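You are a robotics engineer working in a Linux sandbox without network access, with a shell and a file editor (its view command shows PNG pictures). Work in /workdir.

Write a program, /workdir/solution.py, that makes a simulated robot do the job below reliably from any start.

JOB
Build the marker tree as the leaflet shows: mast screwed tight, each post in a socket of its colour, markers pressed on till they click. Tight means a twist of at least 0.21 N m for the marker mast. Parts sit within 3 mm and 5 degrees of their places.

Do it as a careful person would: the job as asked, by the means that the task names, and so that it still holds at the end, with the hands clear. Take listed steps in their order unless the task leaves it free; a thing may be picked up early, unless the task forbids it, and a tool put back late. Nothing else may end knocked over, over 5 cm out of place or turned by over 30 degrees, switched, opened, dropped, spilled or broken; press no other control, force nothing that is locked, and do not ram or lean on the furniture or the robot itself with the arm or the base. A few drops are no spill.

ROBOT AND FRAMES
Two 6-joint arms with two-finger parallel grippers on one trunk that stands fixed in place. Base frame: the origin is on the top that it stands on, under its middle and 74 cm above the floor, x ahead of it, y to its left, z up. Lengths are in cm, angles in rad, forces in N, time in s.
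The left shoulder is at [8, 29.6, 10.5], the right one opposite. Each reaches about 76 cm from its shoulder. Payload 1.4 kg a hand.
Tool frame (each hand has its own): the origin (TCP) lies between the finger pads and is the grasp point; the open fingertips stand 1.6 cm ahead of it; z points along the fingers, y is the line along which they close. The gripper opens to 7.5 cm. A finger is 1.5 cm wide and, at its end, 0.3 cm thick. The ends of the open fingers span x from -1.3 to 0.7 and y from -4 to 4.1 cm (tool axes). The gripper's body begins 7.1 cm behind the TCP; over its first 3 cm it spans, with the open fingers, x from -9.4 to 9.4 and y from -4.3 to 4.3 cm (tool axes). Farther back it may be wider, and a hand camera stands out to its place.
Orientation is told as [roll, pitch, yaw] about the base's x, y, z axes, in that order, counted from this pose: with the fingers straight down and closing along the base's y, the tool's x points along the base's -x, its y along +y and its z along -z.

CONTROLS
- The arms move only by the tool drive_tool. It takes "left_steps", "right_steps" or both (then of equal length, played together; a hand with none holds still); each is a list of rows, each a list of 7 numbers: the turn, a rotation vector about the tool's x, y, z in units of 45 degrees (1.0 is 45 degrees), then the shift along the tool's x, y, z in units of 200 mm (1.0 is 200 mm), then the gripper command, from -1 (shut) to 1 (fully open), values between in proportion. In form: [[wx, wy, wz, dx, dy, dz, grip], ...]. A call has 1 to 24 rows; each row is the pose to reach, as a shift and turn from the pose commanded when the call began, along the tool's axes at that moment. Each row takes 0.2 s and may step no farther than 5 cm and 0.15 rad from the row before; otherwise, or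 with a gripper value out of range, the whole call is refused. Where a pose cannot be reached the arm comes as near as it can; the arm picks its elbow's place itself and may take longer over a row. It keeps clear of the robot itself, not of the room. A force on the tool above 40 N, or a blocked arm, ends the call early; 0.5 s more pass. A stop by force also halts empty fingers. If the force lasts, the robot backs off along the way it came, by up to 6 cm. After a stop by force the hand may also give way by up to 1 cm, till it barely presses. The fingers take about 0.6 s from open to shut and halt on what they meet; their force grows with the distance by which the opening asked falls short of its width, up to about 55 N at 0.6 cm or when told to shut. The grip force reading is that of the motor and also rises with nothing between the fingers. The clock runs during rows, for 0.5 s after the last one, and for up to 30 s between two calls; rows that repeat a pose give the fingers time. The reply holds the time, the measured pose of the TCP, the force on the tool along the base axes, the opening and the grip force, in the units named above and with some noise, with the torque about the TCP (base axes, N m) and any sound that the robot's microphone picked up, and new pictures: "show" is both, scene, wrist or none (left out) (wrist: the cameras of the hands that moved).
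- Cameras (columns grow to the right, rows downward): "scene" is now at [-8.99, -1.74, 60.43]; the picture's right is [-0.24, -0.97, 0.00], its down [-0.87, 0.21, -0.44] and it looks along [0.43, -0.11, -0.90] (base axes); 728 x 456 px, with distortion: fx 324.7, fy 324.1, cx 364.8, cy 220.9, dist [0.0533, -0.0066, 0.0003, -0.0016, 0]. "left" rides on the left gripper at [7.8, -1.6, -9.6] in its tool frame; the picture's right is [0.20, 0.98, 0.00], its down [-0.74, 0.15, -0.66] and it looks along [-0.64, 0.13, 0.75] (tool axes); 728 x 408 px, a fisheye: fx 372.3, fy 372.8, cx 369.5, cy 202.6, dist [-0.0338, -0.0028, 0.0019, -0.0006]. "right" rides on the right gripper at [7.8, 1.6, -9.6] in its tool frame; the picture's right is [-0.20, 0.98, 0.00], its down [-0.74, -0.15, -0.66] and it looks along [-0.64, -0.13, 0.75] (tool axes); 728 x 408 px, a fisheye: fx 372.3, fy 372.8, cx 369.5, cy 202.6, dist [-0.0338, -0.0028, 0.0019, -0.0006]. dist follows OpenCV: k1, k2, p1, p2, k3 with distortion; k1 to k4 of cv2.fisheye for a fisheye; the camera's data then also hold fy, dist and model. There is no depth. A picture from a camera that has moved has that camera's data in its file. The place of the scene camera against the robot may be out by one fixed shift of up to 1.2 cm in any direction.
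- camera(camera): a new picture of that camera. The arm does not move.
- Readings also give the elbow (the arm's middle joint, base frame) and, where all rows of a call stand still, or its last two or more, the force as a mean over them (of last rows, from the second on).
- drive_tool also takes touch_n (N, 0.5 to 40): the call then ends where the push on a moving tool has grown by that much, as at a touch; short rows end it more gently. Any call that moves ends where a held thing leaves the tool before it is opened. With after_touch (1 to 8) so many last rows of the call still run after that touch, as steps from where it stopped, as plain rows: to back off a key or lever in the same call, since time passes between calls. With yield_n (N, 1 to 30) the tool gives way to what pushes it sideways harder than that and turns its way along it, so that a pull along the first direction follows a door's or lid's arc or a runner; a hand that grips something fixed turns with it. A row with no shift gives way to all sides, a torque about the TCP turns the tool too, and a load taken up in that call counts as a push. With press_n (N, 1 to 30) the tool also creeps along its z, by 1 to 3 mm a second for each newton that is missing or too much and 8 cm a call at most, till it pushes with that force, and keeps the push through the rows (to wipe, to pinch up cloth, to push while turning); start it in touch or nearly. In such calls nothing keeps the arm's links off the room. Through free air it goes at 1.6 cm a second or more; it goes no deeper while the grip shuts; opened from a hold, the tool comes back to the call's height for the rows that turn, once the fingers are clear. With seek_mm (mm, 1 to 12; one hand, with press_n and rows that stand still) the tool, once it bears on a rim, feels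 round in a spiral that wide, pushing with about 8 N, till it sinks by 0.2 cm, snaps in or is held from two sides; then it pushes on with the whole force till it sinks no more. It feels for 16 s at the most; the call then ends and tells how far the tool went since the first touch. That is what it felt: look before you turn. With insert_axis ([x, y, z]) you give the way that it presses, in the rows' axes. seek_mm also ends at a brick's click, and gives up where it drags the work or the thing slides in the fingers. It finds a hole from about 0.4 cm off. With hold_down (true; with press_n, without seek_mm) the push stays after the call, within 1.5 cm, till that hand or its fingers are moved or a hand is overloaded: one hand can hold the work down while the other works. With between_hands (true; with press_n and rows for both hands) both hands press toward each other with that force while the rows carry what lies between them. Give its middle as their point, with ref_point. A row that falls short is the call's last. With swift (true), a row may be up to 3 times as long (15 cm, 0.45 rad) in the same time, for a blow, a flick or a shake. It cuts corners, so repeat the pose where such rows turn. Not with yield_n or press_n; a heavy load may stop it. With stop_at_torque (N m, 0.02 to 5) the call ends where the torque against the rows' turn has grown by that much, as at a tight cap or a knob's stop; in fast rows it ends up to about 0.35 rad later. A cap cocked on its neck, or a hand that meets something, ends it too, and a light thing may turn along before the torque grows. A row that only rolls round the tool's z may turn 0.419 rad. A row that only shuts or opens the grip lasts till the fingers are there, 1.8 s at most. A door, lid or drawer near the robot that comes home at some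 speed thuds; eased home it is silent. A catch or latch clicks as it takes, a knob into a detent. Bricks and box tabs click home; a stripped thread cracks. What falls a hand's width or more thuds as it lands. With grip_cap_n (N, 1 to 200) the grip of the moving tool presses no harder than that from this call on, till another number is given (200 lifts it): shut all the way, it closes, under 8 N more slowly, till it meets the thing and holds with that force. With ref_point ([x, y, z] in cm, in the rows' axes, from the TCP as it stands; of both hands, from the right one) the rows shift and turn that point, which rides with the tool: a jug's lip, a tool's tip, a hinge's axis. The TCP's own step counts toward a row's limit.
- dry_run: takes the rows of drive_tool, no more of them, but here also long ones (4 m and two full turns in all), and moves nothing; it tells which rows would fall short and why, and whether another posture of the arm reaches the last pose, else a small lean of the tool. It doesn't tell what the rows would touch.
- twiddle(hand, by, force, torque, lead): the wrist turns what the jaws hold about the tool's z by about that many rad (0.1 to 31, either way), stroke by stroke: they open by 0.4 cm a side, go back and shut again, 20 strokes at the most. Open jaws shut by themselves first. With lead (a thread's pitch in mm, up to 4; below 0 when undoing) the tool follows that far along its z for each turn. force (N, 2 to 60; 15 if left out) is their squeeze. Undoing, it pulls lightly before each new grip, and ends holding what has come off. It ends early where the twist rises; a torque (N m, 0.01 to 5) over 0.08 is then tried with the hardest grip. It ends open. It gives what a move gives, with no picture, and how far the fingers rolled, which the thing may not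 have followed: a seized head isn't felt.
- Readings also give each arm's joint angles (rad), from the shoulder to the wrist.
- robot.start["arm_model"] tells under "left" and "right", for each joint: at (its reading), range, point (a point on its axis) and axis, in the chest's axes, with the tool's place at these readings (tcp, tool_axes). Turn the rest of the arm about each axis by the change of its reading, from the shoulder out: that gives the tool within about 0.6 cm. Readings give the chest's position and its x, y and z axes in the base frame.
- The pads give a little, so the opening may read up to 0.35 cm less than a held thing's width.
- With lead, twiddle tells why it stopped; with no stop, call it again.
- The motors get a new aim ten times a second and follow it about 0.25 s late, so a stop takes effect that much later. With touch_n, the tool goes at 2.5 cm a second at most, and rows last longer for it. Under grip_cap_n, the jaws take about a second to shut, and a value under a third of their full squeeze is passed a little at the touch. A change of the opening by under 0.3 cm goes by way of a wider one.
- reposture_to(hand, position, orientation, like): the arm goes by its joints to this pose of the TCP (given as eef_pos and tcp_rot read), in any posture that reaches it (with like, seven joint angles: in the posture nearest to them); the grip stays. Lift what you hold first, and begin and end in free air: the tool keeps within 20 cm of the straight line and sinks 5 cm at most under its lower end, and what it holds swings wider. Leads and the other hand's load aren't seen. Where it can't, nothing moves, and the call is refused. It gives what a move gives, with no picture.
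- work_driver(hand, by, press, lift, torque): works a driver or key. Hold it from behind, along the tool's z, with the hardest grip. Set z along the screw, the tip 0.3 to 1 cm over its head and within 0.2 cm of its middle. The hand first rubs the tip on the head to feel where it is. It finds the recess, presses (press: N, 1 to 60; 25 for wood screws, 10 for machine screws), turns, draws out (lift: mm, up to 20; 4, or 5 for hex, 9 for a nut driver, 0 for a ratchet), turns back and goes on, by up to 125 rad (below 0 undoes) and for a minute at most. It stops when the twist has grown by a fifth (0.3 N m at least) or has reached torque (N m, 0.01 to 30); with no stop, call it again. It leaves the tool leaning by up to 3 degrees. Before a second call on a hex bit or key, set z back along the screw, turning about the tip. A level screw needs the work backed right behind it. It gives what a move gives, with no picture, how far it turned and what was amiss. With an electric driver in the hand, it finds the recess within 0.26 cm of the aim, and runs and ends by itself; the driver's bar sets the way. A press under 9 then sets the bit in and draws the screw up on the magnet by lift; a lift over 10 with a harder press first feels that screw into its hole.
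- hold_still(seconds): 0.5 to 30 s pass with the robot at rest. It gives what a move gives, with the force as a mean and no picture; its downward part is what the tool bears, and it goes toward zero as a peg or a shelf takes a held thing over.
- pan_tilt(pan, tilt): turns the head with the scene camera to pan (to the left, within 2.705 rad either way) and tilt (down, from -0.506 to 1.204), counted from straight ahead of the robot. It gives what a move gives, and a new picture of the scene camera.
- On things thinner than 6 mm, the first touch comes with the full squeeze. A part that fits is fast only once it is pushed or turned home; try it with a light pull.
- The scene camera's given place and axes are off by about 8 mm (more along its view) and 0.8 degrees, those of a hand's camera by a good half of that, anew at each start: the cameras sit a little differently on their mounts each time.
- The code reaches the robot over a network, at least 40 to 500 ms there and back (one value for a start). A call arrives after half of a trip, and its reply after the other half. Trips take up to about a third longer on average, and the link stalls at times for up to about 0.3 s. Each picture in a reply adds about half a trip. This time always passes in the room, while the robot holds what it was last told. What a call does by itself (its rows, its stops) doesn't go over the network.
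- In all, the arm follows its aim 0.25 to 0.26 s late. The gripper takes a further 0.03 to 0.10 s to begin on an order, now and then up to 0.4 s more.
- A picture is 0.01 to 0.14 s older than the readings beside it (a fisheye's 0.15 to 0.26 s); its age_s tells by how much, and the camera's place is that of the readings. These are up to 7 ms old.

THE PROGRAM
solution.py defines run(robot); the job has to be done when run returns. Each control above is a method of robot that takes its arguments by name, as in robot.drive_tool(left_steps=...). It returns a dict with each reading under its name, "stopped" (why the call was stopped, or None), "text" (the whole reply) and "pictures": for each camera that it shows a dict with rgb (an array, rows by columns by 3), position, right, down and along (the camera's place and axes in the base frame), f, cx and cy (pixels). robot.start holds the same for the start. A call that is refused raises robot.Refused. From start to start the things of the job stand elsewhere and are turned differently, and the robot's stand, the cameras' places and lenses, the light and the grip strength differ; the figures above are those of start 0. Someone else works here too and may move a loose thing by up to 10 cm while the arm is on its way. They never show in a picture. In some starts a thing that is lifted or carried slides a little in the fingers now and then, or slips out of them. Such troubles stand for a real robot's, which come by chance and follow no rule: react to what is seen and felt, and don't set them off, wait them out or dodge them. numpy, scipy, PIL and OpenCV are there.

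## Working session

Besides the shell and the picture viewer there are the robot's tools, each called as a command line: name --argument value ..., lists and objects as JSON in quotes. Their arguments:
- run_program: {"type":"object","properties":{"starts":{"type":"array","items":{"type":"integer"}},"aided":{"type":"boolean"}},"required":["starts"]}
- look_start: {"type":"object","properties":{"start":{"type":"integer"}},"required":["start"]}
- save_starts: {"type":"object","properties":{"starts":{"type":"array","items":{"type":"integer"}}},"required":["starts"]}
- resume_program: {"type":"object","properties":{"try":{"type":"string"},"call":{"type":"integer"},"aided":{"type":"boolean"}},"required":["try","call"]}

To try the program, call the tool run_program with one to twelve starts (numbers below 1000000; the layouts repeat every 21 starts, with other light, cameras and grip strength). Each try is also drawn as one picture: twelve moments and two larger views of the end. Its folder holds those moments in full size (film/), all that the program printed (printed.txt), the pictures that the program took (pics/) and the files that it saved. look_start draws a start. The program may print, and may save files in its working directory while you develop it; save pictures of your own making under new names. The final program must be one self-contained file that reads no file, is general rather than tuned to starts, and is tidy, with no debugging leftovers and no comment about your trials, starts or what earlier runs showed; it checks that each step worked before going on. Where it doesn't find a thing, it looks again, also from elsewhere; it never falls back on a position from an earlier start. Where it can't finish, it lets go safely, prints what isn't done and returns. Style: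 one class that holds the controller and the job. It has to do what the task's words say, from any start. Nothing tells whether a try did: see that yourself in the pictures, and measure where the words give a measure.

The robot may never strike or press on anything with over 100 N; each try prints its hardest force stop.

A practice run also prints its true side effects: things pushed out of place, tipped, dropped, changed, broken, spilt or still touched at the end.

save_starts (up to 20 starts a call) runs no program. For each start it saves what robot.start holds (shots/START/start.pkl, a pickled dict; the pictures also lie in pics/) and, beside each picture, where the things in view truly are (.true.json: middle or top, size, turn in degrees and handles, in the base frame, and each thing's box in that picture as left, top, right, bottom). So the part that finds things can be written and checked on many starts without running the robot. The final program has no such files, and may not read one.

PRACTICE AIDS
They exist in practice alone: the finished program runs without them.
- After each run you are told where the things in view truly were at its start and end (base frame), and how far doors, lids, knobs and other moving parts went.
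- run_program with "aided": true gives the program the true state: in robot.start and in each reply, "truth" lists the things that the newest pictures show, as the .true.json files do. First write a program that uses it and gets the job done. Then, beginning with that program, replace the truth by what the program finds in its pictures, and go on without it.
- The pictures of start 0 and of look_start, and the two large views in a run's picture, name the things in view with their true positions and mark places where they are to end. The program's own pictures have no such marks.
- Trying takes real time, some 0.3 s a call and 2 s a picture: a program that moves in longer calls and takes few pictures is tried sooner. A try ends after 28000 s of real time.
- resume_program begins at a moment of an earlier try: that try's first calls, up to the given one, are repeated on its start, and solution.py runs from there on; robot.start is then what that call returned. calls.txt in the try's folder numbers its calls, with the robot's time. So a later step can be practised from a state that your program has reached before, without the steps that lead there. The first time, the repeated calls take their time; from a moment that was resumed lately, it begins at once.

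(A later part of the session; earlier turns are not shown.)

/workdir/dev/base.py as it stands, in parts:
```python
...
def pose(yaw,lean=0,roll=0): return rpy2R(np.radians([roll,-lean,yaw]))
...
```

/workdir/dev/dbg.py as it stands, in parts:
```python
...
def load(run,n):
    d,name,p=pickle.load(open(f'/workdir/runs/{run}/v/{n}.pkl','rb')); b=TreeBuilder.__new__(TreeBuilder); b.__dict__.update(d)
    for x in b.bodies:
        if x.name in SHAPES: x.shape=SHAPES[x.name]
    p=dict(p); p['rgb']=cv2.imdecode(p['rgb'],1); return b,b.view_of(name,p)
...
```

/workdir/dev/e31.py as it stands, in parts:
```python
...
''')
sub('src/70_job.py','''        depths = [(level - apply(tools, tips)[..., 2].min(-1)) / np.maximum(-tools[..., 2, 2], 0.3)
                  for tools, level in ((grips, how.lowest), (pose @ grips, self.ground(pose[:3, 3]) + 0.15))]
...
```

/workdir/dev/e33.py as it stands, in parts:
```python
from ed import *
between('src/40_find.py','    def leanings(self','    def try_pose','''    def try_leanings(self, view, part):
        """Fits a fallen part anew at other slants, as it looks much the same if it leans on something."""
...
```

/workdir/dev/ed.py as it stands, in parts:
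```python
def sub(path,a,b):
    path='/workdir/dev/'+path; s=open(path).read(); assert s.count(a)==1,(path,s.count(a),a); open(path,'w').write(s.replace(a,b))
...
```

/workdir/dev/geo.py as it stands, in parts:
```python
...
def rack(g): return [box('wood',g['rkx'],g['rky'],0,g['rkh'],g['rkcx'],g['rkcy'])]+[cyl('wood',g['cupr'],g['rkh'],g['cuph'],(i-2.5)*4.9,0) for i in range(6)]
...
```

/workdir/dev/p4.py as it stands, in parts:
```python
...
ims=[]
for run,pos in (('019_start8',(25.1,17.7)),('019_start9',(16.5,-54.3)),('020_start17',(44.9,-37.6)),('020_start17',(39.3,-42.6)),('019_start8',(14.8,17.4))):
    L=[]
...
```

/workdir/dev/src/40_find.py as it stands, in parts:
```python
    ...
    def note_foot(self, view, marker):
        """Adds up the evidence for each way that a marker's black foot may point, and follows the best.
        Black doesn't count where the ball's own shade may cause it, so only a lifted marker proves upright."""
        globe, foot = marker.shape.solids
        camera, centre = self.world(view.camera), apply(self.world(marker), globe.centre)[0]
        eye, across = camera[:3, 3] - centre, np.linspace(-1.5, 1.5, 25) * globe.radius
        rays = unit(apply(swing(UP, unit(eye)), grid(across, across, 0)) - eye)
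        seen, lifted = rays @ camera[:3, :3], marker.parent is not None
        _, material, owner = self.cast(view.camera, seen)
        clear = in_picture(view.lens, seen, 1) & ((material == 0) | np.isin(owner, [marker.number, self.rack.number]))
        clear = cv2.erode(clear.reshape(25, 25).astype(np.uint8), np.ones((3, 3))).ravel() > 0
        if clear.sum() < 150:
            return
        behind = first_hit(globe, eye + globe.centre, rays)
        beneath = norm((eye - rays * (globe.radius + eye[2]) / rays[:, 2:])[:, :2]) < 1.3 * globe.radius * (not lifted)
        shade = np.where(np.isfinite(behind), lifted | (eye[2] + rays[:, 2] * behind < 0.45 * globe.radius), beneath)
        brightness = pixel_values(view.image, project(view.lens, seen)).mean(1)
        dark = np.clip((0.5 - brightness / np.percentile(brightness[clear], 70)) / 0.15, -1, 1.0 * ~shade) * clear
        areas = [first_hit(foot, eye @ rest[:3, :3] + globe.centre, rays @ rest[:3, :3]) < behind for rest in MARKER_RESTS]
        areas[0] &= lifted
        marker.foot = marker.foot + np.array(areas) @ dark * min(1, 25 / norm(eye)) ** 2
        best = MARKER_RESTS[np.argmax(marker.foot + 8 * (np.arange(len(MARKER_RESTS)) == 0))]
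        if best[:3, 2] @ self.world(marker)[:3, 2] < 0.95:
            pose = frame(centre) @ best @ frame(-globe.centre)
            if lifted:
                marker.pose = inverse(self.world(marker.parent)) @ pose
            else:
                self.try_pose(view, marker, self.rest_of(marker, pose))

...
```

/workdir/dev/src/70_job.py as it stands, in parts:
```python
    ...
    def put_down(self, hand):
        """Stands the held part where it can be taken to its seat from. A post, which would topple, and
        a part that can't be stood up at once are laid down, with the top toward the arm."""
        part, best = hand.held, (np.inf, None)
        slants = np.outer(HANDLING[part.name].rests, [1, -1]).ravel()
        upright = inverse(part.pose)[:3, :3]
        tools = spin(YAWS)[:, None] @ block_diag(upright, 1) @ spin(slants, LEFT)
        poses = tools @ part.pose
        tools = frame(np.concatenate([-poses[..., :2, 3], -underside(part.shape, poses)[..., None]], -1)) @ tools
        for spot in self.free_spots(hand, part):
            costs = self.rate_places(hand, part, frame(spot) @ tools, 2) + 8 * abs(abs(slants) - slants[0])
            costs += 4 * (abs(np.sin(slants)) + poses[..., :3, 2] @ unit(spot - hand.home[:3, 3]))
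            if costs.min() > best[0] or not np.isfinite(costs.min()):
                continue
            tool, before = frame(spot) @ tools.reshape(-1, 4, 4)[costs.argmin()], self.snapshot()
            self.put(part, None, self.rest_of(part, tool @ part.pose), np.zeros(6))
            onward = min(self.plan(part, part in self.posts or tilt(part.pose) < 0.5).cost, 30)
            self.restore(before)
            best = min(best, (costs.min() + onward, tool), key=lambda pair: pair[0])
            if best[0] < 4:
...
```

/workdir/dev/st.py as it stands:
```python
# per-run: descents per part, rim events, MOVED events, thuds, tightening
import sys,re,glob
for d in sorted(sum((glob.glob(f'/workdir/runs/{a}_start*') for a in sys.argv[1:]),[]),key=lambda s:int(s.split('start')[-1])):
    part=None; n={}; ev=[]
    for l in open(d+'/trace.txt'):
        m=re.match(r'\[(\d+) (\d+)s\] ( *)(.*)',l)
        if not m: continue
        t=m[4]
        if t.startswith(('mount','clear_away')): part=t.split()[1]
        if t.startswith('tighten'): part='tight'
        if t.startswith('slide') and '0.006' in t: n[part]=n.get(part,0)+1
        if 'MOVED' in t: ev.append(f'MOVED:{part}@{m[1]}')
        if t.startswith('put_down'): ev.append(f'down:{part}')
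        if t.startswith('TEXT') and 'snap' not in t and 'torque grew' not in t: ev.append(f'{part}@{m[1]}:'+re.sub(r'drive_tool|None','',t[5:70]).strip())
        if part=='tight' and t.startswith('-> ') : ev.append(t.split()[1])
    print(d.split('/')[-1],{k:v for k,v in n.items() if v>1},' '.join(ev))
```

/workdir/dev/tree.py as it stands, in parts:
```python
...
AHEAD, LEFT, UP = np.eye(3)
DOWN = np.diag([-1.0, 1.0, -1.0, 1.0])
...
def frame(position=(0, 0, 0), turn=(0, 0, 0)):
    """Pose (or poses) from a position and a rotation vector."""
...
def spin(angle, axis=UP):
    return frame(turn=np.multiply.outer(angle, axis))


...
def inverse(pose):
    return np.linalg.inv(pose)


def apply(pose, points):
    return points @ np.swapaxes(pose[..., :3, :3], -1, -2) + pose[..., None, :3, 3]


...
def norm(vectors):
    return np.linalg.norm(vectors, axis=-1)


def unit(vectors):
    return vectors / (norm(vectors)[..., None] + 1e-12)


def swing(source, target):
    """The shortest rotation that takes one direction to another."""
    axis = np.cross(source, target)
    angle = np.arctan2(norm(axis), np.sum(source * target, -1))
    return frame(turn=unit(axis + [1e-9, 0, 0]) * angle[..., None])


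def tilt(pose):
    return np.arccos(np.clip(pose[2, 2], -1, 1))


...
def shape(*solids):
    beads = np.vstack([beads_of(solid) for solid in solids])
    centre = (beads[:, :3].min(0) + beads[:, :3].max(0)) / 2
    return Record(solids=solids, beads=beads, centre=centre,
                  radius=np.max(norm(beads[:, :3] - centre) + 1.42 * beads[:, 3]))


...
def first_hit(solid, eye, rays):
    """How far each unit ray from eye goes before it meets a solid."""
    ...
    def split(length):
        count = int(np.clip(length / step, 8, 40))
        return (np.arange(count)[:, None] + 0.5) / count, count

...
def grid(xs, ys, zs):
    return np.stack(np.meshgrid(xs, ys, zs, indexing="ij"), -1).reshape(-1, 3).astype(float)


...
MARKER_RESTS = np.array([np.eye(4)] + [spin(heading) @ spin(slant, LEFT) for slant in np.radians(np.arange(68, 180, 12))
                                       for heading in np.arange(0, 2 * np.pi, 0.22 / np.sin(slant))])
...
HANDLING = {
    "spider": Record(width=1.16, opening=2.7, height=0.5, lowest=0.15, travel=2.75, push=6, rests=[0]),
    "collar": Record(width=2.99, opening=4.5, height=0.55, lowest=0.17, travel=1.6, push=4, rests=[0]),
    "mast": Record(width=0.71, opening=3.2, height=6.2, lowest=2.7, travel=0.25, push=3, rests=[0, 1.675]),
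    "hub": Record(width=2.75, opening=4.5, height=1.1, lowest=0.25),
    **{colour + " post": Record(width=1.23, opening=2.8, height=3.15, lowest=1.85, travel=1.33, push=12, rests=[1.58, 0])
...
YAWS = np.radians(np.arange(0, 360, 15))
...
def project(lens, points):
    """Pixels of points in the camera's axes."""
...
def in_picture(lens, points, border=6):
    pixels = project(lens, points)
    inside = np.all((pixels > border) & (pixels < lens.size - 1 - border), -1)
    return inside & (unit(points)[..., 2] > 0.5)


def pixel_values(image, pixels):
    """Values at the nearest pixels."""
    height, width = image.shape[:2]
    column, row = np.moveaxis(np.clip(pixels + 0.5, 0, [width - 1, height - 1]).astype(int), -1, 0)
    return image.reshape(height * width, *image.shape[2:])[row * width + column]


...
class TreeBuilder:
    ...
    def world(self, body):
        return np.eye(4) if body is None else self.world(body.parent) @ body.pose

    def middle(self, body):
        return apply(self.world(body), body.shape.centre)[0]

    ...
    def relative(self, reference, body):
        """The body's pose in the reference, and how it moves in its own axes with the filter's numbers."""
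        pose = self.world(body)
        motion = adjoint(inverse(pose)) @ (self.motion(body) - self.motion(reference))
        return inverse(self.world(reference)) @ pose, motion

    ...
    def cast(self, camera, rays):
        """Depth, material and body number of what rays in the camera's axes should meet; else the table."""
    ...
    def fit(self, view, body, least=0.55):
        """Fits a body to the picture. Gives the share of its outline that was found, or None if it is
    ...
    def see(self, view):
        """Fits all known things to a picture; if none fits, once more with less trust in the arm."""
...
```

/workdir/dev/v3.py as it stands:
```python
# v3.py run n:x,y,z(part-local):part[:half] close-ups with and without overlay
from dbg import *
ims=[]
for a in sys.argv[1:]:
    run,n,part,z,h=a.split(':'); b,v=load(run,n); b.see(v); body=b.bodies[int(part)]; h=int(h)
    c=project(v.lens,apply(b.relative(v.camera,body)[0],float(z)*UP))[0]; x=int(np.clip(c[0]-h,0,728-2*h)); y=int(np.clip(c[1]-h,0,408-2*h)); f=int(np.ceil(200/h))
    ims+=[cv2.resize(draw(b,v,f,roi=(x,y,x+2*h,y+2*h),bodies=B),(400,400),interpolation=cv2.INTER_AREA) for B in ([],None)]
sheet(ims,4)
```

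```bash
cd /workdir/dev; python st.py 030 | cut -c1-260; awk -F'[][ ]' '$2>=408' ../runs/030_start51/trace.txt | grep -v "^$" | cut -c1-210 | sed -n 1,95p | grep -v "slide\|  held"
```

```text
030_start42 {} down:sm31 down:mast (1.05,-3.50) 0.46 MOVED:sm30@396
030_start43 {} down:sm29 (0.15,-1.70) 0.43
030_start44 {} down:sm29 down:mast (0.20,-4.30) 0.44 MOVED:bp25@331
030_start45 {'bp25': 2} (0.95,-3.60) 0.43
030_start46 {} (0.15,-1.50) 0.52
030_start47 {} down:mast (1.00,-3.60) 0.44
030_start49 {} down:sm29 (0.15,-1.60) 0.46
030_start51 {} (0.20,-4.35) 0.44 MOVED:bp25@306 down:sm32 down:sm32 down:sm32 down:sm32 down:sm32 down:sm32 down:sm32 down:sm32 down:sm32 down:sm32 down:sm32 down:sm32 down:sm32
030_start54 {} down:sm32 (1.00,-3.50) 0.50
030_start55 {'spid': 4, 'yp26': 2, 'sm32': 2} MOVED:spid@51 MOVED:spid@64 (1.05,-3.55) 0.50 yp26@285:["right hand out of reach, approached as far as t
030_start57 {} down:sm30 down:sm29 down:mast (0.20,-4.35) 0.45
030_start61 {} down:sm27 (0.35,-4.20) 0.43
[409 954s]   confirm sm28
[410 954s]     pic 108 right fing:86 base:63 rack:96 spid:98 mast:93 coll:99 rp21:86 bp22:93 rp24:89 bp25:93 yp26:90 lm20:99 sm28:95 sm29:99 sm30:99 sm31:99
[410 954s] CHECKPOINT sm28 call 410
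[410 954s] mount sm30
[410 954s]   plan sm30 relay   0.9 right z [ 0.12 -0.17 -0.98] x [-0.56  0.8  -0.21] cpu 0.1
[410 954s]   plan sm30 direct   1.1 right z [ 0.34 -0.16 -0.93] x [-0.84  0.39 -0.37] cpu 0.1
[410 954s]   pick sm30 .
[410 954s]     grasp righ sm30 . [0.14 0.54 1.93]
[410 954s]       travel righ [-0.47  0.23  1.83  0.76  1.58  0.02]
[412 960s]       pic 109 right fing:94 rack:97 sm30:0
[412 960s]       found sm30 [ 40.   -56.45  -0.  ] 1.00 tilt 0
[412 960s]       RAISE the small marker isn't where it was
[412 960s] recover
[412 960s] mount sm30
[412 960s]   plan sm30 relay   0.8 right z [ 0.17 -0.12 -0.98] x [-0.81  0.55 -0.21] cpu 0.1
[412 960s]   plan sm30 direct   1.3 right z [ 0.17 -0.12 -0.98] x [-0.81  0.55 -0.21] cpu 0.1
[412 960s]   pick sm30 .
[412 960s]     grasp righ sm30 . [0.1  0.37 1.9 ]
[412 960s]       travel righ [-0.64  0.61  1.26  1.13  1.59  0.02]
[414 963s]       pic 110 right fing:92 rack:99 sm30:99
[417 969s]       pic 111 right fing:87 rack:90 sm30:89
[421 976s]     pic 112 right sm30:95 fing:92 rack:86
[421 976s]   carry righ
[421 976s]     travel righ [0.34 0.05 1.62 1.33 1.59 0.05]
[422 981s]     -> True cpu 0.3
[422 981s]   insert righ
[423 981s]     pic 113 right sm30:95 fing:90 rack:99 spid:99 mast:90 bp22:88 yp23:99 sm27:99 sm31:99
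[423 981s]     line_up righ 1.07
[426 989s]       pic 114 right sm30:94 fing:89 rack:99 spid:98 mast:91 bp22:96 yp23:95 rp24:99 sm27:99 sm31:99
[428 995s]     TEXT drive_tool None ['heard: snap']
[430 998s]   let_go righ
[432 1001s]   confirm sm30
[433 1001s]     pic 115 right fing:89 rack:99 spid:98 mast:88 bp22:95 yp23:94 rp24:99 sm27:99 sm30:84 sm31:99
[433 1001s] CHECKPOINT sm30 call 433
[433 1001s] mount sm32
[433 1001s]   plan sm32 relay   2.7 right z [-0.34 -0.41 -0.84] x [-0.51 -0.67  0.54] cpu 0.2
[433 1001s]   pick sm32 .
[433 1001s]     grasp righ sm32 . [-0.55  0.    1.97]
[433 1001s]       travel righ [-0.5   0.09  2.24  1.    2.16 -1.32]
[436 1008s]       pic 116 right fing:94 rack:97 foot:83 sm32:80
[436 1008s]       RAISE the small marker lies otherwise than it seemed
[436 1008s] recover
[436 1008s] mount sm32
[436 1008s]   plan sm32 relay   0.8 right z [ 0.1  -0.18 -0.98] x [-0.49  0.85 -0.21] cpu 0.1
[436 1008s]   plan sm32 direct   1.2 right z [ 0.1  -0.36 -0.93] x [-0.24  0.9  -0.37] cpu 0.1
[436 1008s]   pick sm32 .
[436 1008s]     grasp righ sm32 . [-0.14  0.54  1.93]
[436 1008s]       travel righ [-1.06 -0.23  2.29  0.77  1.69  0.29]
[439 1016s]       pic 117 right fing:69 rack:98 sm32:76
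[442 1021s]       pic 118 right fing:82 rack:95 sm32:64
[447 1032s]     pic 119 right sm32:47 fing:78 rack:98
[447 1032s]   put_down righ
[447 1032s]     RAISE no place to put the small marker down
[447 1032s] recover
[447 1032s] mount sm32
[447 1032s]   put_down righ
[447 1032s]     RAISE no place to put the small marker down
[447 1032s] recover
[447 1032s] mount sm32
[447 1032s]   put_down righ
[447 1032s]     RAISE no place to put the small marker down
[447 1032s] recover
[447 1032s] mount sm32
[447 1032s]   put_down righ
[447 1032s]     RAISE no place to put the small marker down
[447 1032s] recover
[447 1032s] mount sm32
[447 1032s]   put_down righ
[447 1032s]     RAISE no place to put the small marker down
[447 1032s] recover
[447 1032s] mount sm32
[447 1032s]   put_down righ
[447 1032s]     RAISE no place to put the small marker down
[447 1032s] recover
```

```bash
cd /workdir/dev; export OMP_NUM_THREADS=1; rm -f a.png; awk -F'[][ ]' '$2>=436 && $2<=447' ../runs/030_start51/trace.txt | cut -c1-210 | grep "slide\|  held"; python - <<'E'
import json
for c in ('scene','left','right'):
    for t in json.load(open(f'/workdir/shots/9/pics/000_{c}.true.json'))['things']:
        if t['name']=='small marker' and t['centre'][0]<17 and t['centre'][1]<-50: print(t)
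E
python v3.py 030_start51:116:32:1:50 030_start51:117:32:1:60 030_start51:118:32:1:80 030_start51:119:32:1:80
```

```text
[440 1018s]       slide  miss [0.04 0.02 0.07] F [-0.3  0.5  1.1] w 3.38 
[441 1021s]       slide {'shake': 0.008} miss [ 0.05  0.12 -0.12] F [ 0.6 -0.2 -0.2] w 3.38 
[443 1025s]       slide {'shake': 0.008} miss [ 0.02  0.12 -0.14] F [-0.8  1.4 -0.3] w 3.38 
[444 1028s]       slide {'shake': 0.008} miss [ 0.06 -0.07 -0.03] F [0.  0.3 0.6] w 3.38 
[446 1032s]     slide  miss [-0.08 -0.06 -0.36] F [ 0.2 -0.4 -1.2] w 2.03 
[447 1032s]       held [0.21 0.14 1.93] [-0.37  0.   -0.93]   E[-0.2 -0.1 -0. ] t78/0 E[-0.1  0.   0.1] t0/0
{'name': 'small marker', 'centre': [16.5, -54.3, 0.9], 'size': [1.9, 1.9, 2.0], 'yaw': 88.0, 'tilt': 87, 'foot_top_z': [-0.5, 2.3]}
{'name': 'small marker', 'centre': [16.5, -54.3, 0.9], 'size': [1.9, 1.9, 2.0], 'yaw': 88.0, 'tilt': 87, 'foot_top_z': [-0.5, 2.3]}
{'name': 'small marker', 'centre': [16.5, -54.3, 0.9], 'size': [1.9, 1.9, 2.0], 'yaw': 88.0, 'tilt': 87, 'foot_top_z': [-0.5, 2.3], 'box': [380, 55, 413, 92]}
```

View /workdir/dev/a.png

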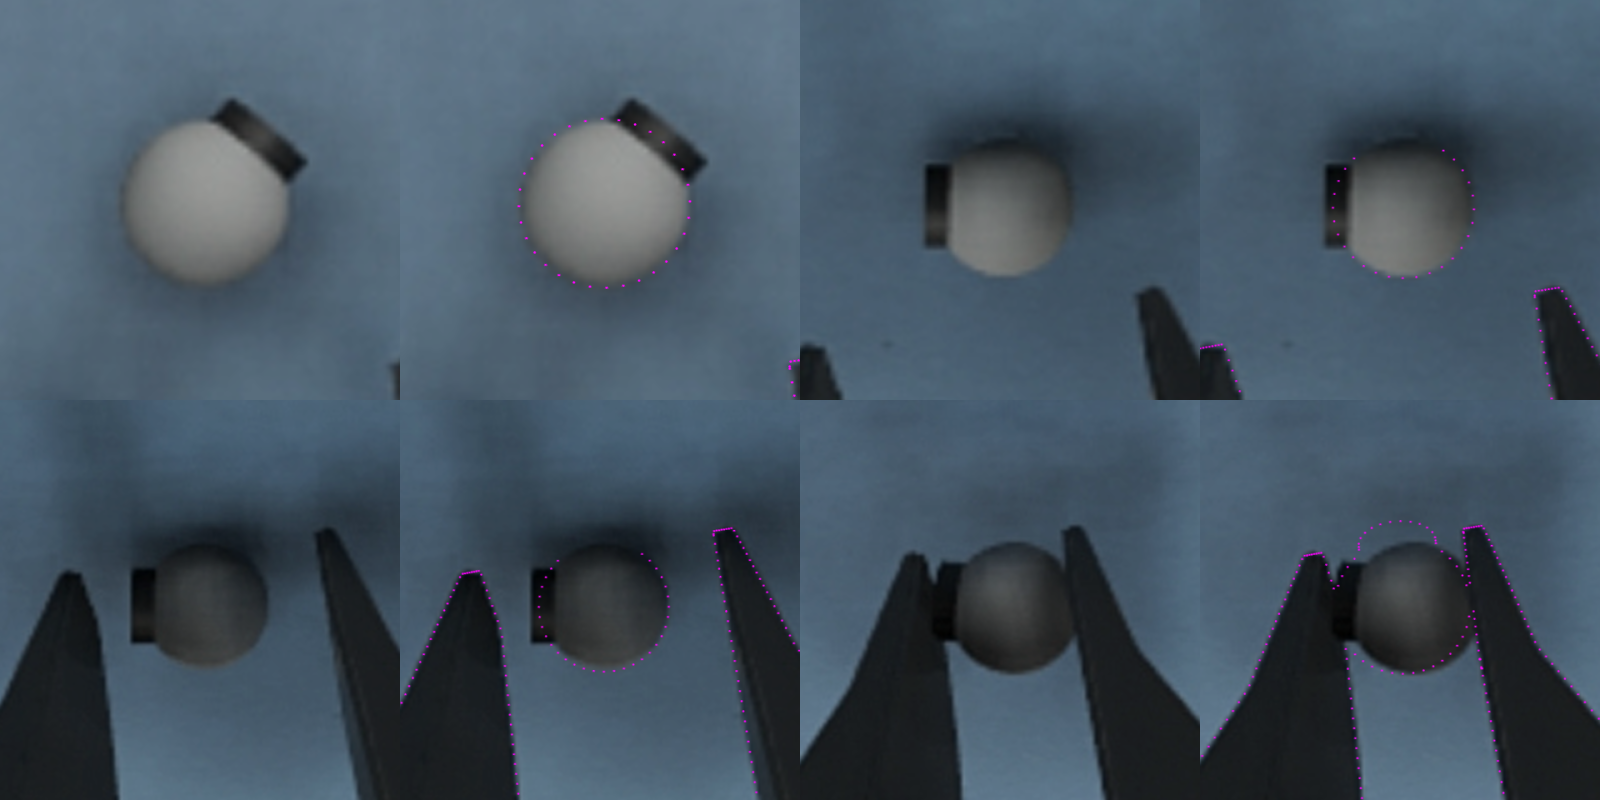

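```bash
cd /workdir/dev; export OMP_NUM_THREADS=1; cat > t29.py <<'E'
from dbg import *
import glob
run='030_start51'; k=32; last=None
for n in range(4,120):
    d=pickle.load(open(f'/workdir/runs/{run}/v/{n}.pkl','rb'))[0]; m=d['bodies'][k]
    if last is None or not np.allclose(last,m.foot):
        i=m.foot.argmax(); print(n-1,m.known,'upright',round(m.foot[0],1),'best',round(m.foot[i],1),MARKER_RESTS[i][:3,2],'pose',m.pose[:3,2])
    last=m.foot
for n in (116,117,118):
    b,v=load(run,n); m=b.bodies[k]; f=m.foot.copy(); b.see(v); d=m.foot-f; i=d[1:].argmax()+1; print(n,v.scores[k],d[0],d[i],MARKER_RESTS[i][:3,2],m.foot[i],b.world(m)[:3,2])
E
python t29.py
```

```text
3 False upright 0.0 best 0.0 [0. 0. 1.] pose [0. 0. 1.]
8 True upright 0.0 best 0.0 [0. 0. 1.] pose [ 0. -0.  1.]
9 True upright 0.0 best 0.0 [0. 0. 1.] pose [ 0. -0.  1.]
18 True upright 0.0 best 0.0 [0. 0. 1.] pose [ 0. -0.  1.]
19 True upright 0.0 best 0.3 [0.54  0.754 0.375] pose [ 0. -0.  1.]
20 True upright 0.0 best 0.6 [0.54  0.754 0.375] pose [ 0. -0.  1.]
21 True upright 0.0 best 0.9 [0.54  0.754 0.375] pose [ 0. -0.  1.]
22 True upright 0.0 best 1.6 [0.54  0.754 0.375] pose [ 0. -0.  1.]
30 True upright 0.0 best 1.6 [0.54  0.754 0.375] pose [ 0. -0.  1.]
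68 True upright 0.0 best 3.2 [0.54  0.754 0.375] pose [ 0. -0.  1.]
69 True upright 0.0 best 4.9 [0.54  0.754 0.375] pose [ 0. -0.  1.]
70 True upright 0.0 best 6.1 [0.54  0.754 0.375] pose [ 0. -0.  1.]
72 True upright 0.0 best 8.7 [0.54  0.754 0.375] pose [0.54  0.754 0.375]
73 True upright 0.0 best 9.5 [0.54  0.754 0.375] pose [0.556 0.729 0.398]
79 True upright 0.0 best 10.8 [0.702 0.606 0.375] pose [0.573 0.724 0.385]
80 True upright 0.0 best 10.8 [0.702 0.606 0.375] pose [0.573 0.721 0.39 ]
81 True upright 0.0 best 10.8 [0.702 0.606 0.375] pose [0.572 0.721 0.391]
85 True upright 0.0 best 10.8 [0.702 0.606 0.375] pose [0.571 0.721 0.393]
116 True upright 0.0 best 0.0 [0. 0. 1.] pose [-0.  0.  1.]
117 True upright 0.0 best 0.0 [0. 0. 1.] pose [-0.  0.  1.]
118 True upright 0.0 best 0.0 [0. 0. 1.] pose [-0.374  0.002 -0.928]
116 0.8125 0.0 -1.8978835940361023 [0.985 0.    0.174] -23.39863901804137 [-0.  0.  1.]
117 0.6923076923076923 0.0 0.7587670683860779 [0.348 0.86  0.375] -19.241232931613922 [-0.  0.  1.]
118 0.5 0.0 5.582754969596863 [0.54  0.754 0.375] -5.988443629983724 [-0.  0.  1.]
```

```bash
cd /workdir/dev; export OMP_NUM_THREADS=1; cat > t30.py <<'E'
# collect marker patches for the foot test
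from dbg import *
import glob,json
from multiprocessing import Pool
def truth(s):
    T={}
    for cam in ('scene','left','right'):
        for t in json.load(open(f'/workdir/shots/{s%21}/pics/000_{cam}.true.json'))['things']:
            if t['name'].endswith('l marker') or t['name']=='large marker': T[tuple(t['centre'])]=t['tilt']
    return T
def job(run):
    T=truth(int(run.split('start')[1])); out=[]; N=len(glob.glob(f'../runs/{run}/v/*.pkl'))
    for n in range(5,N+1):
        b,v=load(run,n); L=[m for m in b.markers if m.known and m.parent is None]
        for m in L:
            c=apply(b.relative(v.camera,m)[0],m.shape.centre)
            if not in_picture(v.lens,c)[0] or norm(c[0])>45: continue
            k=min(T,key=lambda k:norm((np.array(k)-b.middle(m))[:2]))
            if norm((np.array(k)-b.middle(m))[:2])>1: continue
            if tilt(m.pose)<.5 or 1:
                if (b.fit(v,m,.6) or 0)<.6: continue
            globe,foot=m.shape.solids; camera,centre=b.world(v.camera),apply(b.world(m),globe.centre)[0]
            eye,across=camera[:3,3]-centre,np.linspace(-1.5,1.5,25)*globe.radius
            rays=unit(apply(swing(UP,unit(eye)),grid(across,across,0))-eye); seen=rays@camera[:3,:3]
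            _,material,owner=b.cast(v.camera,seen)
            clear=in_picture(v.lens,seen,1)&((material==0)|np.isin(owner,[m.number,b.rack.number]))
            clear=cv2.erode(clear.reshape(25,25).astype(np.uint8),np.ones((3,3))).ravel()>0
            if clear.sum()<150: continue
            behind=first_hit(globe,eye+globe.centre,rays)
            areas=np.array([first_hit(foot,eye@r[:3,:3]+globe.centre,rays@r[:3,:3])<behind for r in MARKER_RESTS])
            out.append(dict(run=run,n=n,k=k,tilt=T[k],eye=eye,rays=rays.astype(np.float32),clear=clear,behind=behind,areas=np.packbits(areas,1),rgb=pixel_values(v.image,project(v.lens,seen)),R=globe.radius))
    return out
if __name__=='__main__':
    print({s:[t for t in truth(s).values() if t>10] for s in range(21) if max(truth(s).values())>10})
    runs=[r.split('/')[-1] for a in ('030','026_start9','026_start1','026_start3','026_start6','027_start30','027_start1') for r in sorted(glob.glob(f'../runs/{a}*'))]
    D=sum(Pool(2).map(job,runs,1),[]); pickle.dump(D,open('feet.pkl','wb')); print(len(D),sum(d['tilt']>10 for d in D))
E
time timeout 570 python t30.py
```

```text
{8: [106], 9: [87], 17: [159]}
4677 91
real	2m13.387s
user	4m10.349s
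sys	0m4.209s
```

```bash
cd /workdir/dev; export OMP_NUM_THREADS=1; cat > t31.py <<'E'
from t30 import *
D=pickle.load(open('feet.pkl','rb'))
for r in ('026_start8','019_start8','019_start9','020_start17'):
    try: x=job(r); D+=x; print(r,len(x),sum(d['tilt']>10 for d in x))
    except Exception as e: print(r,repr(e))
pickle.dump(D,open('feet2.pkl','wb'))
E
python t31.py; cat > t32.py <<'E'
from dbg import *
from collections import defaultdict
D=pickle.load(open('feet2.pkl','rb')); G=defaultdict(list)
for d in D: d['A']=np.unpackbits(d['areas'],1)[:,:625].astype(np.float32); d['A'][0]=0; G[d['run'],d['k'],d['tilt']].append(d)
def ev(d,hi,lo,neg,hue):
    eye,rays,behind,R,clear=d['eye'],d['rays'],d['behind'],d['R'],d['clear']
    beneath=norm((eye-rays*(R+eye[2])/rays[:,2:])[:,:2])<1.3*R
    with np.errstate(all='ignore'): shade=np.where(np.isfinite(behind),(eye[2]+rays[:,2]*behind<0.45*R),beneath)
    br=d['rgb'].mean(1); x=br/np.percentile(br[clear],70)
    e=np.interp(x,[hi-.15,hi,lo,lo+.15],[1,0,0,-neg]); e=np.minimum(e,1.0*~shade)*clear
    return d['A']@e*min(1,25/norm(eye))**2
def report(f,name):
    up=[]; ly=[]
    for k,L in G.items():
        C=np.cumsum([f(d) for d in L],0)
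        if k[2]>10: i=C[-1].argmax(); ly.append(f'{k[0][2:3]}/{k[0].split("start")[1]}:{C[-1].max():.0f}@{np.degrees(np.arccos(MARKER_RESTS[i][2,2])):.0f},{np.degrees(np.arctan2(*MARKER_RESTS[i][1::-1,2])):.0f}')
        else: up.append(C.max())
    print(name,'upright',np.sort(up)[-6:].round(1),' '.join(ly))
if __name__=='__main__':
  for p in ((.5,.5,1,0),(.5,.7,1,0),(.6,.7,1,0),(.5,.5,.3,0),(.6,.8,1,0),(.55,.75,.5,0),(.7,.8,1,0)): report(lambda d:ev(d,*p),p)
E
python t32.py
```

```text
026_start8 93 3
019_start8 8 3
019_start9 10 0
020_start17 10 1
(0.5, 0.5, 1, 0) upright [0. 0. 0. 0. 0. 0.] 0/51:0@0,0 6/9:0@0,0 7/30:9@68,54 7/17:605@152,107 6/8:0@68,109 9/8:22@104,91 0/17:2@164,91
(0.5, 0.7, 1, 0) upright [0.  0.2 0.3 0.9 1.9 3.1] 0/51:24@80,-2 6/9:0@68,54 7/30:13@68,54 7/17:707@152,107 6/8:12@104,78 9/8:24@104,91 0/17:6@164,91
(0.6, 0.7, 1, 0) upright [0.9 1.  1.7 1.8 7.9 9.8] 0/51:35@80,-2 6/9:4@68,41 7/30:23@68,41 7/17:818@152,107 6/8:21@104,78 9/8:27@104,91 0/17:8@164,91
(0.5, 0.5, 0.3, 0) upright [ 0.   0.   1.9  2.  10.3 18.7] 0/51:28@68,41 6/9:0@68,54 7/30:13@68,41 7/17:817@164,137 6/8:9@104,78 9/8:25@104,91 0/17:7@164,91
(0.6, 0.8, 1, 0) upright [ 3.2  4.9  8.1 11.2 13.8 27.2] 0/51:41@80,-2 6/9:6@68,41 7/30:30@68,41 7/17:881@164,137 6/8:23@104,78 9/8:28@104,91 0/17:9@164,91
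(0.55, 0.75, 0.5, 0) upright [ 5.7  7.1  7.8 10.9 12.7 19.6] 0/51:42@92,0 6/9:4@68,41 7/30:25@68,41 7/17:913@164,137 6/8:20@104,78 9/8:27@104,91 0/17:9@164,91
(0.7, 0.8, 1, 0) upright [14.6 14.8 15.8 17.  18.4 59. ] 0/51:62@92,0 6/9:11@68,27 7/30:46@80,-14 7/17:978@164,137 6/8:32@104,78 9/8:30@104,91 0/17:11@164,91
```

```bash
cd /workdir/dev; export OMP_NUM_THREADS=1; cat > t33.py <<'E'
from t32 import *
def ev2(d,hi,lo,k,mix):
    eye,rays,behind,R,clear=d['eye'],d['rays'],d['behind'],d['R'],d['clear']
    beneath=norm((eye-rays*(R+eye[2])/rays[:,2:])[:,:2])<1.3*R
    with np.errstate(all='ignore'): shade=np.where(np.isfinite(behind),(eye[2]+rays[:,2]*behind<0.45*R),beneath)
    br=d['rgb'].mean(1); near=cv2.dilate((br*clear).reshape(25,25).astype(np.float32),cv2.getStructuringElement(cv2.MORPH_ELLIPSE,(k,k))).ravel()
    x=br/(mix*near+(1-mix)*np.percentile(br[clear],70)+1)
    e=np.interp(x,[hi-.15,hi,lo,lo+.15],[1,0,0,-1]); e=np.minimum(e,1.0*~shade)*clear
    return d['A']@e*min(1,25/norm(eye))**2
report(lambda d:ev(d,.55,.7,1,0),'.55 .7')
for p in ((.55,.7,5,1),(.6,.7,7,1),(.55,.65,7,1),(.6,.7,7,.5),(.55,.65,9,1),(.55,.65,9,.5),(.65,.75,5,1)): report(lambda d:ev2(d,*p),p)
E
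python t33.py
```

```text
.55 .7 upright [0.3 0.4 0.6 1.2 4.7 5.9] 0/51:30@80,-2 6/9:2@68,41 7/30:17@68,41 7/17:775@152,107 6/8:17@104,78 9/8:26@104,91 0/17:7@164,91
(0.55, 0.7, 5, 1) upright [0.  0.  0.  0.2 2.9 8.8] 0/51:43@92,0 6/9:1@68,54 7/30:14@68,41 7/17:801@164,137 6/8:0@0,0 9/8:25@104,91 0/17:8@164,91
(0.6, 0.7, 7, 1) upright [ 1.3  1.9  3.7  8.6 39.8 44.8] 0/51:69@92,0 6/9:5@68,41 7/30:26@68,41 7/17:976@164,137 6/8:15@116,84 9/8:29@116,84 0/17:10@164,91
(0.55, 0.65, 7, 1) upright [ 0.   0.   0.   0.7  3.  14.9] 0/51:51@92,0 6/9:2@68,41 7/30:15@68,54 7/17:865@164,137 6/8:6@104,91 9/8:27@104,91 0/17:8@164,91
(0.6, 0.7, 7, 0.5) upright [0.9 1.1 2.7 2.7 2.9 6.3] 0/51:51@92,0 6/9:5@68,41 7/30:25@68,41 7/17:898@164,137 6/8:23@104,78 9/8:28@104,91 0/17:9@164,91
(0.55, 0.65, 9, 1) upright [ 0.7  1.2  3.1  5.3 29.9 42.6] 0/51:64@92,-7 6/9:5@68,41 7/30:24@68,41 7/17:948@164,137 6/8:19@104,78 9/8:28@104,91 0/17:9@164,91
(0.55, 0.65, 9, 0.5) upright [0.  0.  0.2 0.2 2.1 2.1] 0/51:39@92,0 6/9:3@68,41 7/30:19@68,41 7/17:842@164,137 6/8:19@104,78 9/8:27@104,91 0/17:8@164,91
(0.65, 0.75, 5, 1) upright [ 2.8  4.2  4.2  7.4 34.2 37.3] 0/51:70@92,-7 6/9:6@68,41 7/30:31@68,41 7/17:1005@164,137 6/8:8@116,84 9/8:30@116,84 0/17:11@164,91
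```

```bash
cd /workdir/dev; export OMP_NUM_THREADS=1; cat > e34.py <<'E'
from ed import *
sub('src/40_find.py','''        dark = np.clip((0.5 - brightness / np.percentile(brightness[clear], 70)) / 0.15, -1, 1.0 * ~shade) * clear
''','''        nearby = cv2.dilate((brightness * clear).reshape(25, 25), cv2.getStructuringElement(cv2.MORPH_ELLIPSE, (7, 7)))
        brightness /= (nearby.ravel() + np.percentile(brightness[clear], 70)) / 2 + 1
        dark = np.minimum(np.interp(brightness, [0.43, 0.58, 0.68, 0.83], [1, 0, 0, -1]), ~shade) * clear
''')
sub('src/70_job.py','''        slants = np.outer(HANDLING[part.name].rests, [1, -1]).ravel()
        upright = inverse(part.pose)[:3, :3]
        tools = spin(YAWS)[:, None] @ block_diag(upright, 1) @ spin(slants, LEFT)
        poses = tools @ part.pose
''','''        rests = HANDLING[part.name].rests
        upright = block_diag(inverse(part.pose)[:3, :3], 1)
        tools = spin(YAWS)[:, None] @ np.vstack([upright @ spin(np.outer(rests, [1, -1]).ravel(), LEFT), [DOWN]])
        poses = tools @ part.pose
        slants = np.arccos(np.clip(poses[..., 2, 2], -1, 1))
        unsuited = 8 * abs(slants - rests[0]) + np.repeat([0, 15], [2 * len(rests), 1])
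''')
sub('src/70_job.py','''frame(spot) @ tools, 2) + 8 * abs(abs(slants) - slants[0])
            costs += 4 * (abs(np.sin(slants)) + poses''','''frame(spot) @ tools, 2) + unsuited
            costs += 4 * (np.sin(slants) + poses''')
sub('src/70_job.py','''with the top toward the arm."""''','''with the top toward the arm, or else as it is held."""''')
E
python e34.py; ./mk.sh; t(){ awk -F'[][ ]' -v a=$2 -v b=$3 '$2>=a && $2<=b' ../runs/$1/trace.txt | cut -c1-${4:-200}; }; t 030_start57 33 39; t 030_start57 97 107; t 030_start55 278 290 | cut -c1-330
```

```text
[33 91s]       travel left [ 0.66 -0.35  2.34  0.98  1.62  0.35]
[35 96s]       pic 15 left fing:93 base:43 rack:84 spid:96 mast:81 rp21:89 bp22:93 yp23:91 sm27:87 sm28:99 sm29:94 sm30:83
[36 99s]       slide  miss [-0.13 -0.07  0.11] F [-0.5 -0.6  0.7] w 3.43 
[37 102s]       slide {'shake': 0.008} miss [-0.04 -0.01 -0.01] F [-0.8  1.2 -0.3] w 3.43 
[38 102s]       pic 16 left fing:83 base:39 rack:73 spid:94 mast:80 rp21:87 bp22:92 sm27:89 sm28:91 sm29:91 sm30:26
[38 102s]       RAISE the small marker isn't between the fingers
[38 102s] recover
[39 106s]   slide  miss [ 0.03  0.1  -0.13] F [ 1.2  0.1 -0.7] w 3.43 
[39 106s] clear_away sm30
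[39 106s]   plan sm30 relay   1.1 right z [ 0.21  0.31 -0.93] x [-0.52 -0.77 -0.37] cpu 0.1
[39 106s]   plan sm30 relay   2.0 left z [ 0.19  0.09 -0.98] x [0.88 0.42 0.21] cpu 0.2
[39 106s]   plan sm30 relay   1.1 right z [ 0.21  0.31 -0.93] x [-0.52 -0.77 -0.37] cpu 0.1
[39 106s]   pick sm30 .
[39 106s]     grasp righ sm30 . [0.28 0.48 1.93]
[97 241s]       travel left [ 0.12  0.63  1.24  1.09  1.54 -0.03]
[99 245s]       pic 32 left fing:95 mast:77 coll:76
[100 248s]       slide  miss [0.02 0.03 0.31] F [0.  0.  0.6] w 4.51 
[101 251s]       slide {'shake': 0.008} miss [ 0.02 -0.03  0.03] F [ 7.3 -1.1  0.3] w 4.51 
[102 251s]       pic 33 left fing:93 mast:84 coll:0
[102 251s]       RAISE the collar isn't between the fingers
[102 251s] recover
[103 254s]   slide  miss [-0.07 -0.02 -0.4 ] F [ 0.5  0.1 -1.2] w 4.51 
[103 254s] mount coll
[103 254s]   plan coll relay   1.5 left z [ 0.49 -0.09 -0.87] x [-0.85  0.16 -0.5 ] cpu 0.0
[103 254s]   plan coll direct   2.5 left z [ 0.49 -0.09 -0.87] x [-0.85  0.16 -0.5 ] cpu 0.2
[103 254s]   pick coll .
[103 254s]     grasp left coll . [ 0.12 -0.46  1.78]
[103 254s]       travel left [ 0.11  0.29  1.81  0.54  1.52 -0.03]
[105 256s]       pic 34 left fing:86 mast:78 coll:0 lm20:83
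[105 256s]       found coll [44.17 21.58  0.  ] 0.88 tilt 0
[105 256s]       RAISE the collar isn't where it was
[105 256s] recover
[105 256s] mount coll
[105 256s]   plan coll relay   1.5 left z [ 0.06  0.2  -0.98] x [-0.29 -0.94 -0.21] cpu 0.1
[105 256s]   plan coll direct   2.6 left z [ 0.06  0.2  -0.98] x [-0.29 -0.94 -0.21] cpu 0.2
[105 256s]   pick coll .
[105 256s]     grasp left coll . [-0.3   0.    1.81]
[105 256s]       travel left [0.21 0.49 1.44 1.22 1.76 1.53]
[107 262s]       pic 35 left fing:96 base:14 foot:80 spid:86 coll:83 lm20:86
[278 676s]     -> True cpu 0.5
[278 676s]   insert righ
[279 676s]     pic 76 right yp26:84 fing:91 base:62 rack:78 spid:92 mast:82 coll:96 rp21:97 bp22:99 yp23:89 rp24:81 bp25:69 lm20:99 sm28:99 sm32:99
[279 676s]       held [1.78 0.01 3.14] [-0.6 -0.  -0.8] off [-0.02 -0.18  3.17] tilt 0.5 sd [0.03 0.06 0.02]  E[-0.  0. -0.] t0/0 E[ 0.6 -0.6 -0.1] t0/0
[279 676s]     line_up righ 1.68
[280 680s]       slide {'shake': 0.008} miss [-0.05  0.01 -0.07] F [-0.2 -0.1 -0.5] w 1.13 off [-0.04 -0.03  1.61] tilt 0.1 sd [0.04 0.06 0.03]
[281 680s]       pic 77 right yp26:79 fing:89 base:53 rack:76 spid:92 mast:77 coll:97 rp21:99 yp23:89 rp24:90 bp25:57 lm20:99 sm28:79 sm32:99
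[281 680s]         held [1.79 0.01 3.15] [-0.6 -0.  -0.8] off [-0.07 -0.02  1.56] tilt 0.0 sd [0.03 0.06 0.02]  E[-0.1 -0.  -0. ] t0/0 E[ 0.6 -0.6 -0.1] t0/0
[282 685s]     slide {'shake': 0.006} miss [-0.04  0.02  0.16] F [ 0.6 -1.1  0.9] w 1.13 off [-0.03 -0.01  1.19] tilt 0.1 sd [0.03 0.06 0.03]
[283 689s]     slide {'push': 4, 'shake': 0.012} miss [-0.08  0.04 -0.43] F [4.8 0.4 0.9] w 1.13 off [-0.11 -0.06  0.9 ] tilt 0.8 sd [0.04 0.06 0.03]
[284 691s]     slide {'push': 6.0} miss [-0.15  0.03 -0.09] F [-0.4 -0.3  5.1] w 1.13 off [-0.14 -0.1  -0.09] tilt 0.3 sd [0.04 0.07 0.03]
[285 692s]     TEXT drive_tool None ["right hand out of reach, approached as far as the arm can: row 5 (row 5: the arm would meet the robot's body; short by 0.4 cm and 0.017 rad)"]
[285 692s]     RAISE the right arm stopped short: out of reach
[285 692s] recover
[287 696s]   slide  miss [-0.03  0.02 -0.11] F [ 0.6 -1.  -1.9] w 1.13 off [-0.35 -0.28  1.52] tilt 1.3 sd [0.04 0.07 0.04]
[287 696s] mount yp26
[287 696s]   carry righ
[287 696s]     travel righ [-0.14 -0.52  2.35  0.79  1.04 -0.82]
[288 700s]     -> True cpu 0.5
[288 700s]   insert righ
[289 700s]     pic 78 right yp26:82 fing:89 base:21 rack:67 spid:89 mast:73 coll:95 rp21:89 bp22:78 yp23:76 rp24:88 bp25:84 sm30:98 sm31:99
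[289 700s]       held [1.79 0.01 3.17] [-0.6 -0.  -0.8] off [-0.17 -0.01  3.04] tilt 0.1 sd [0.03 0.06 0.02]  E[-0. -0.  0.] t0/0 E[ 0.6 -0.6 -0.1] t0/0
[289 700s]     line_up righ 1.68
[290 704s]       slide {'shake': 0.008} miss [-0.06  0.04  0.  ] F [-0.1 -0.1  0.3] w 1.13 off [-0.07 -0.02  1.68] tilt 0.2 sd [0.04 0.06 0.03]
```

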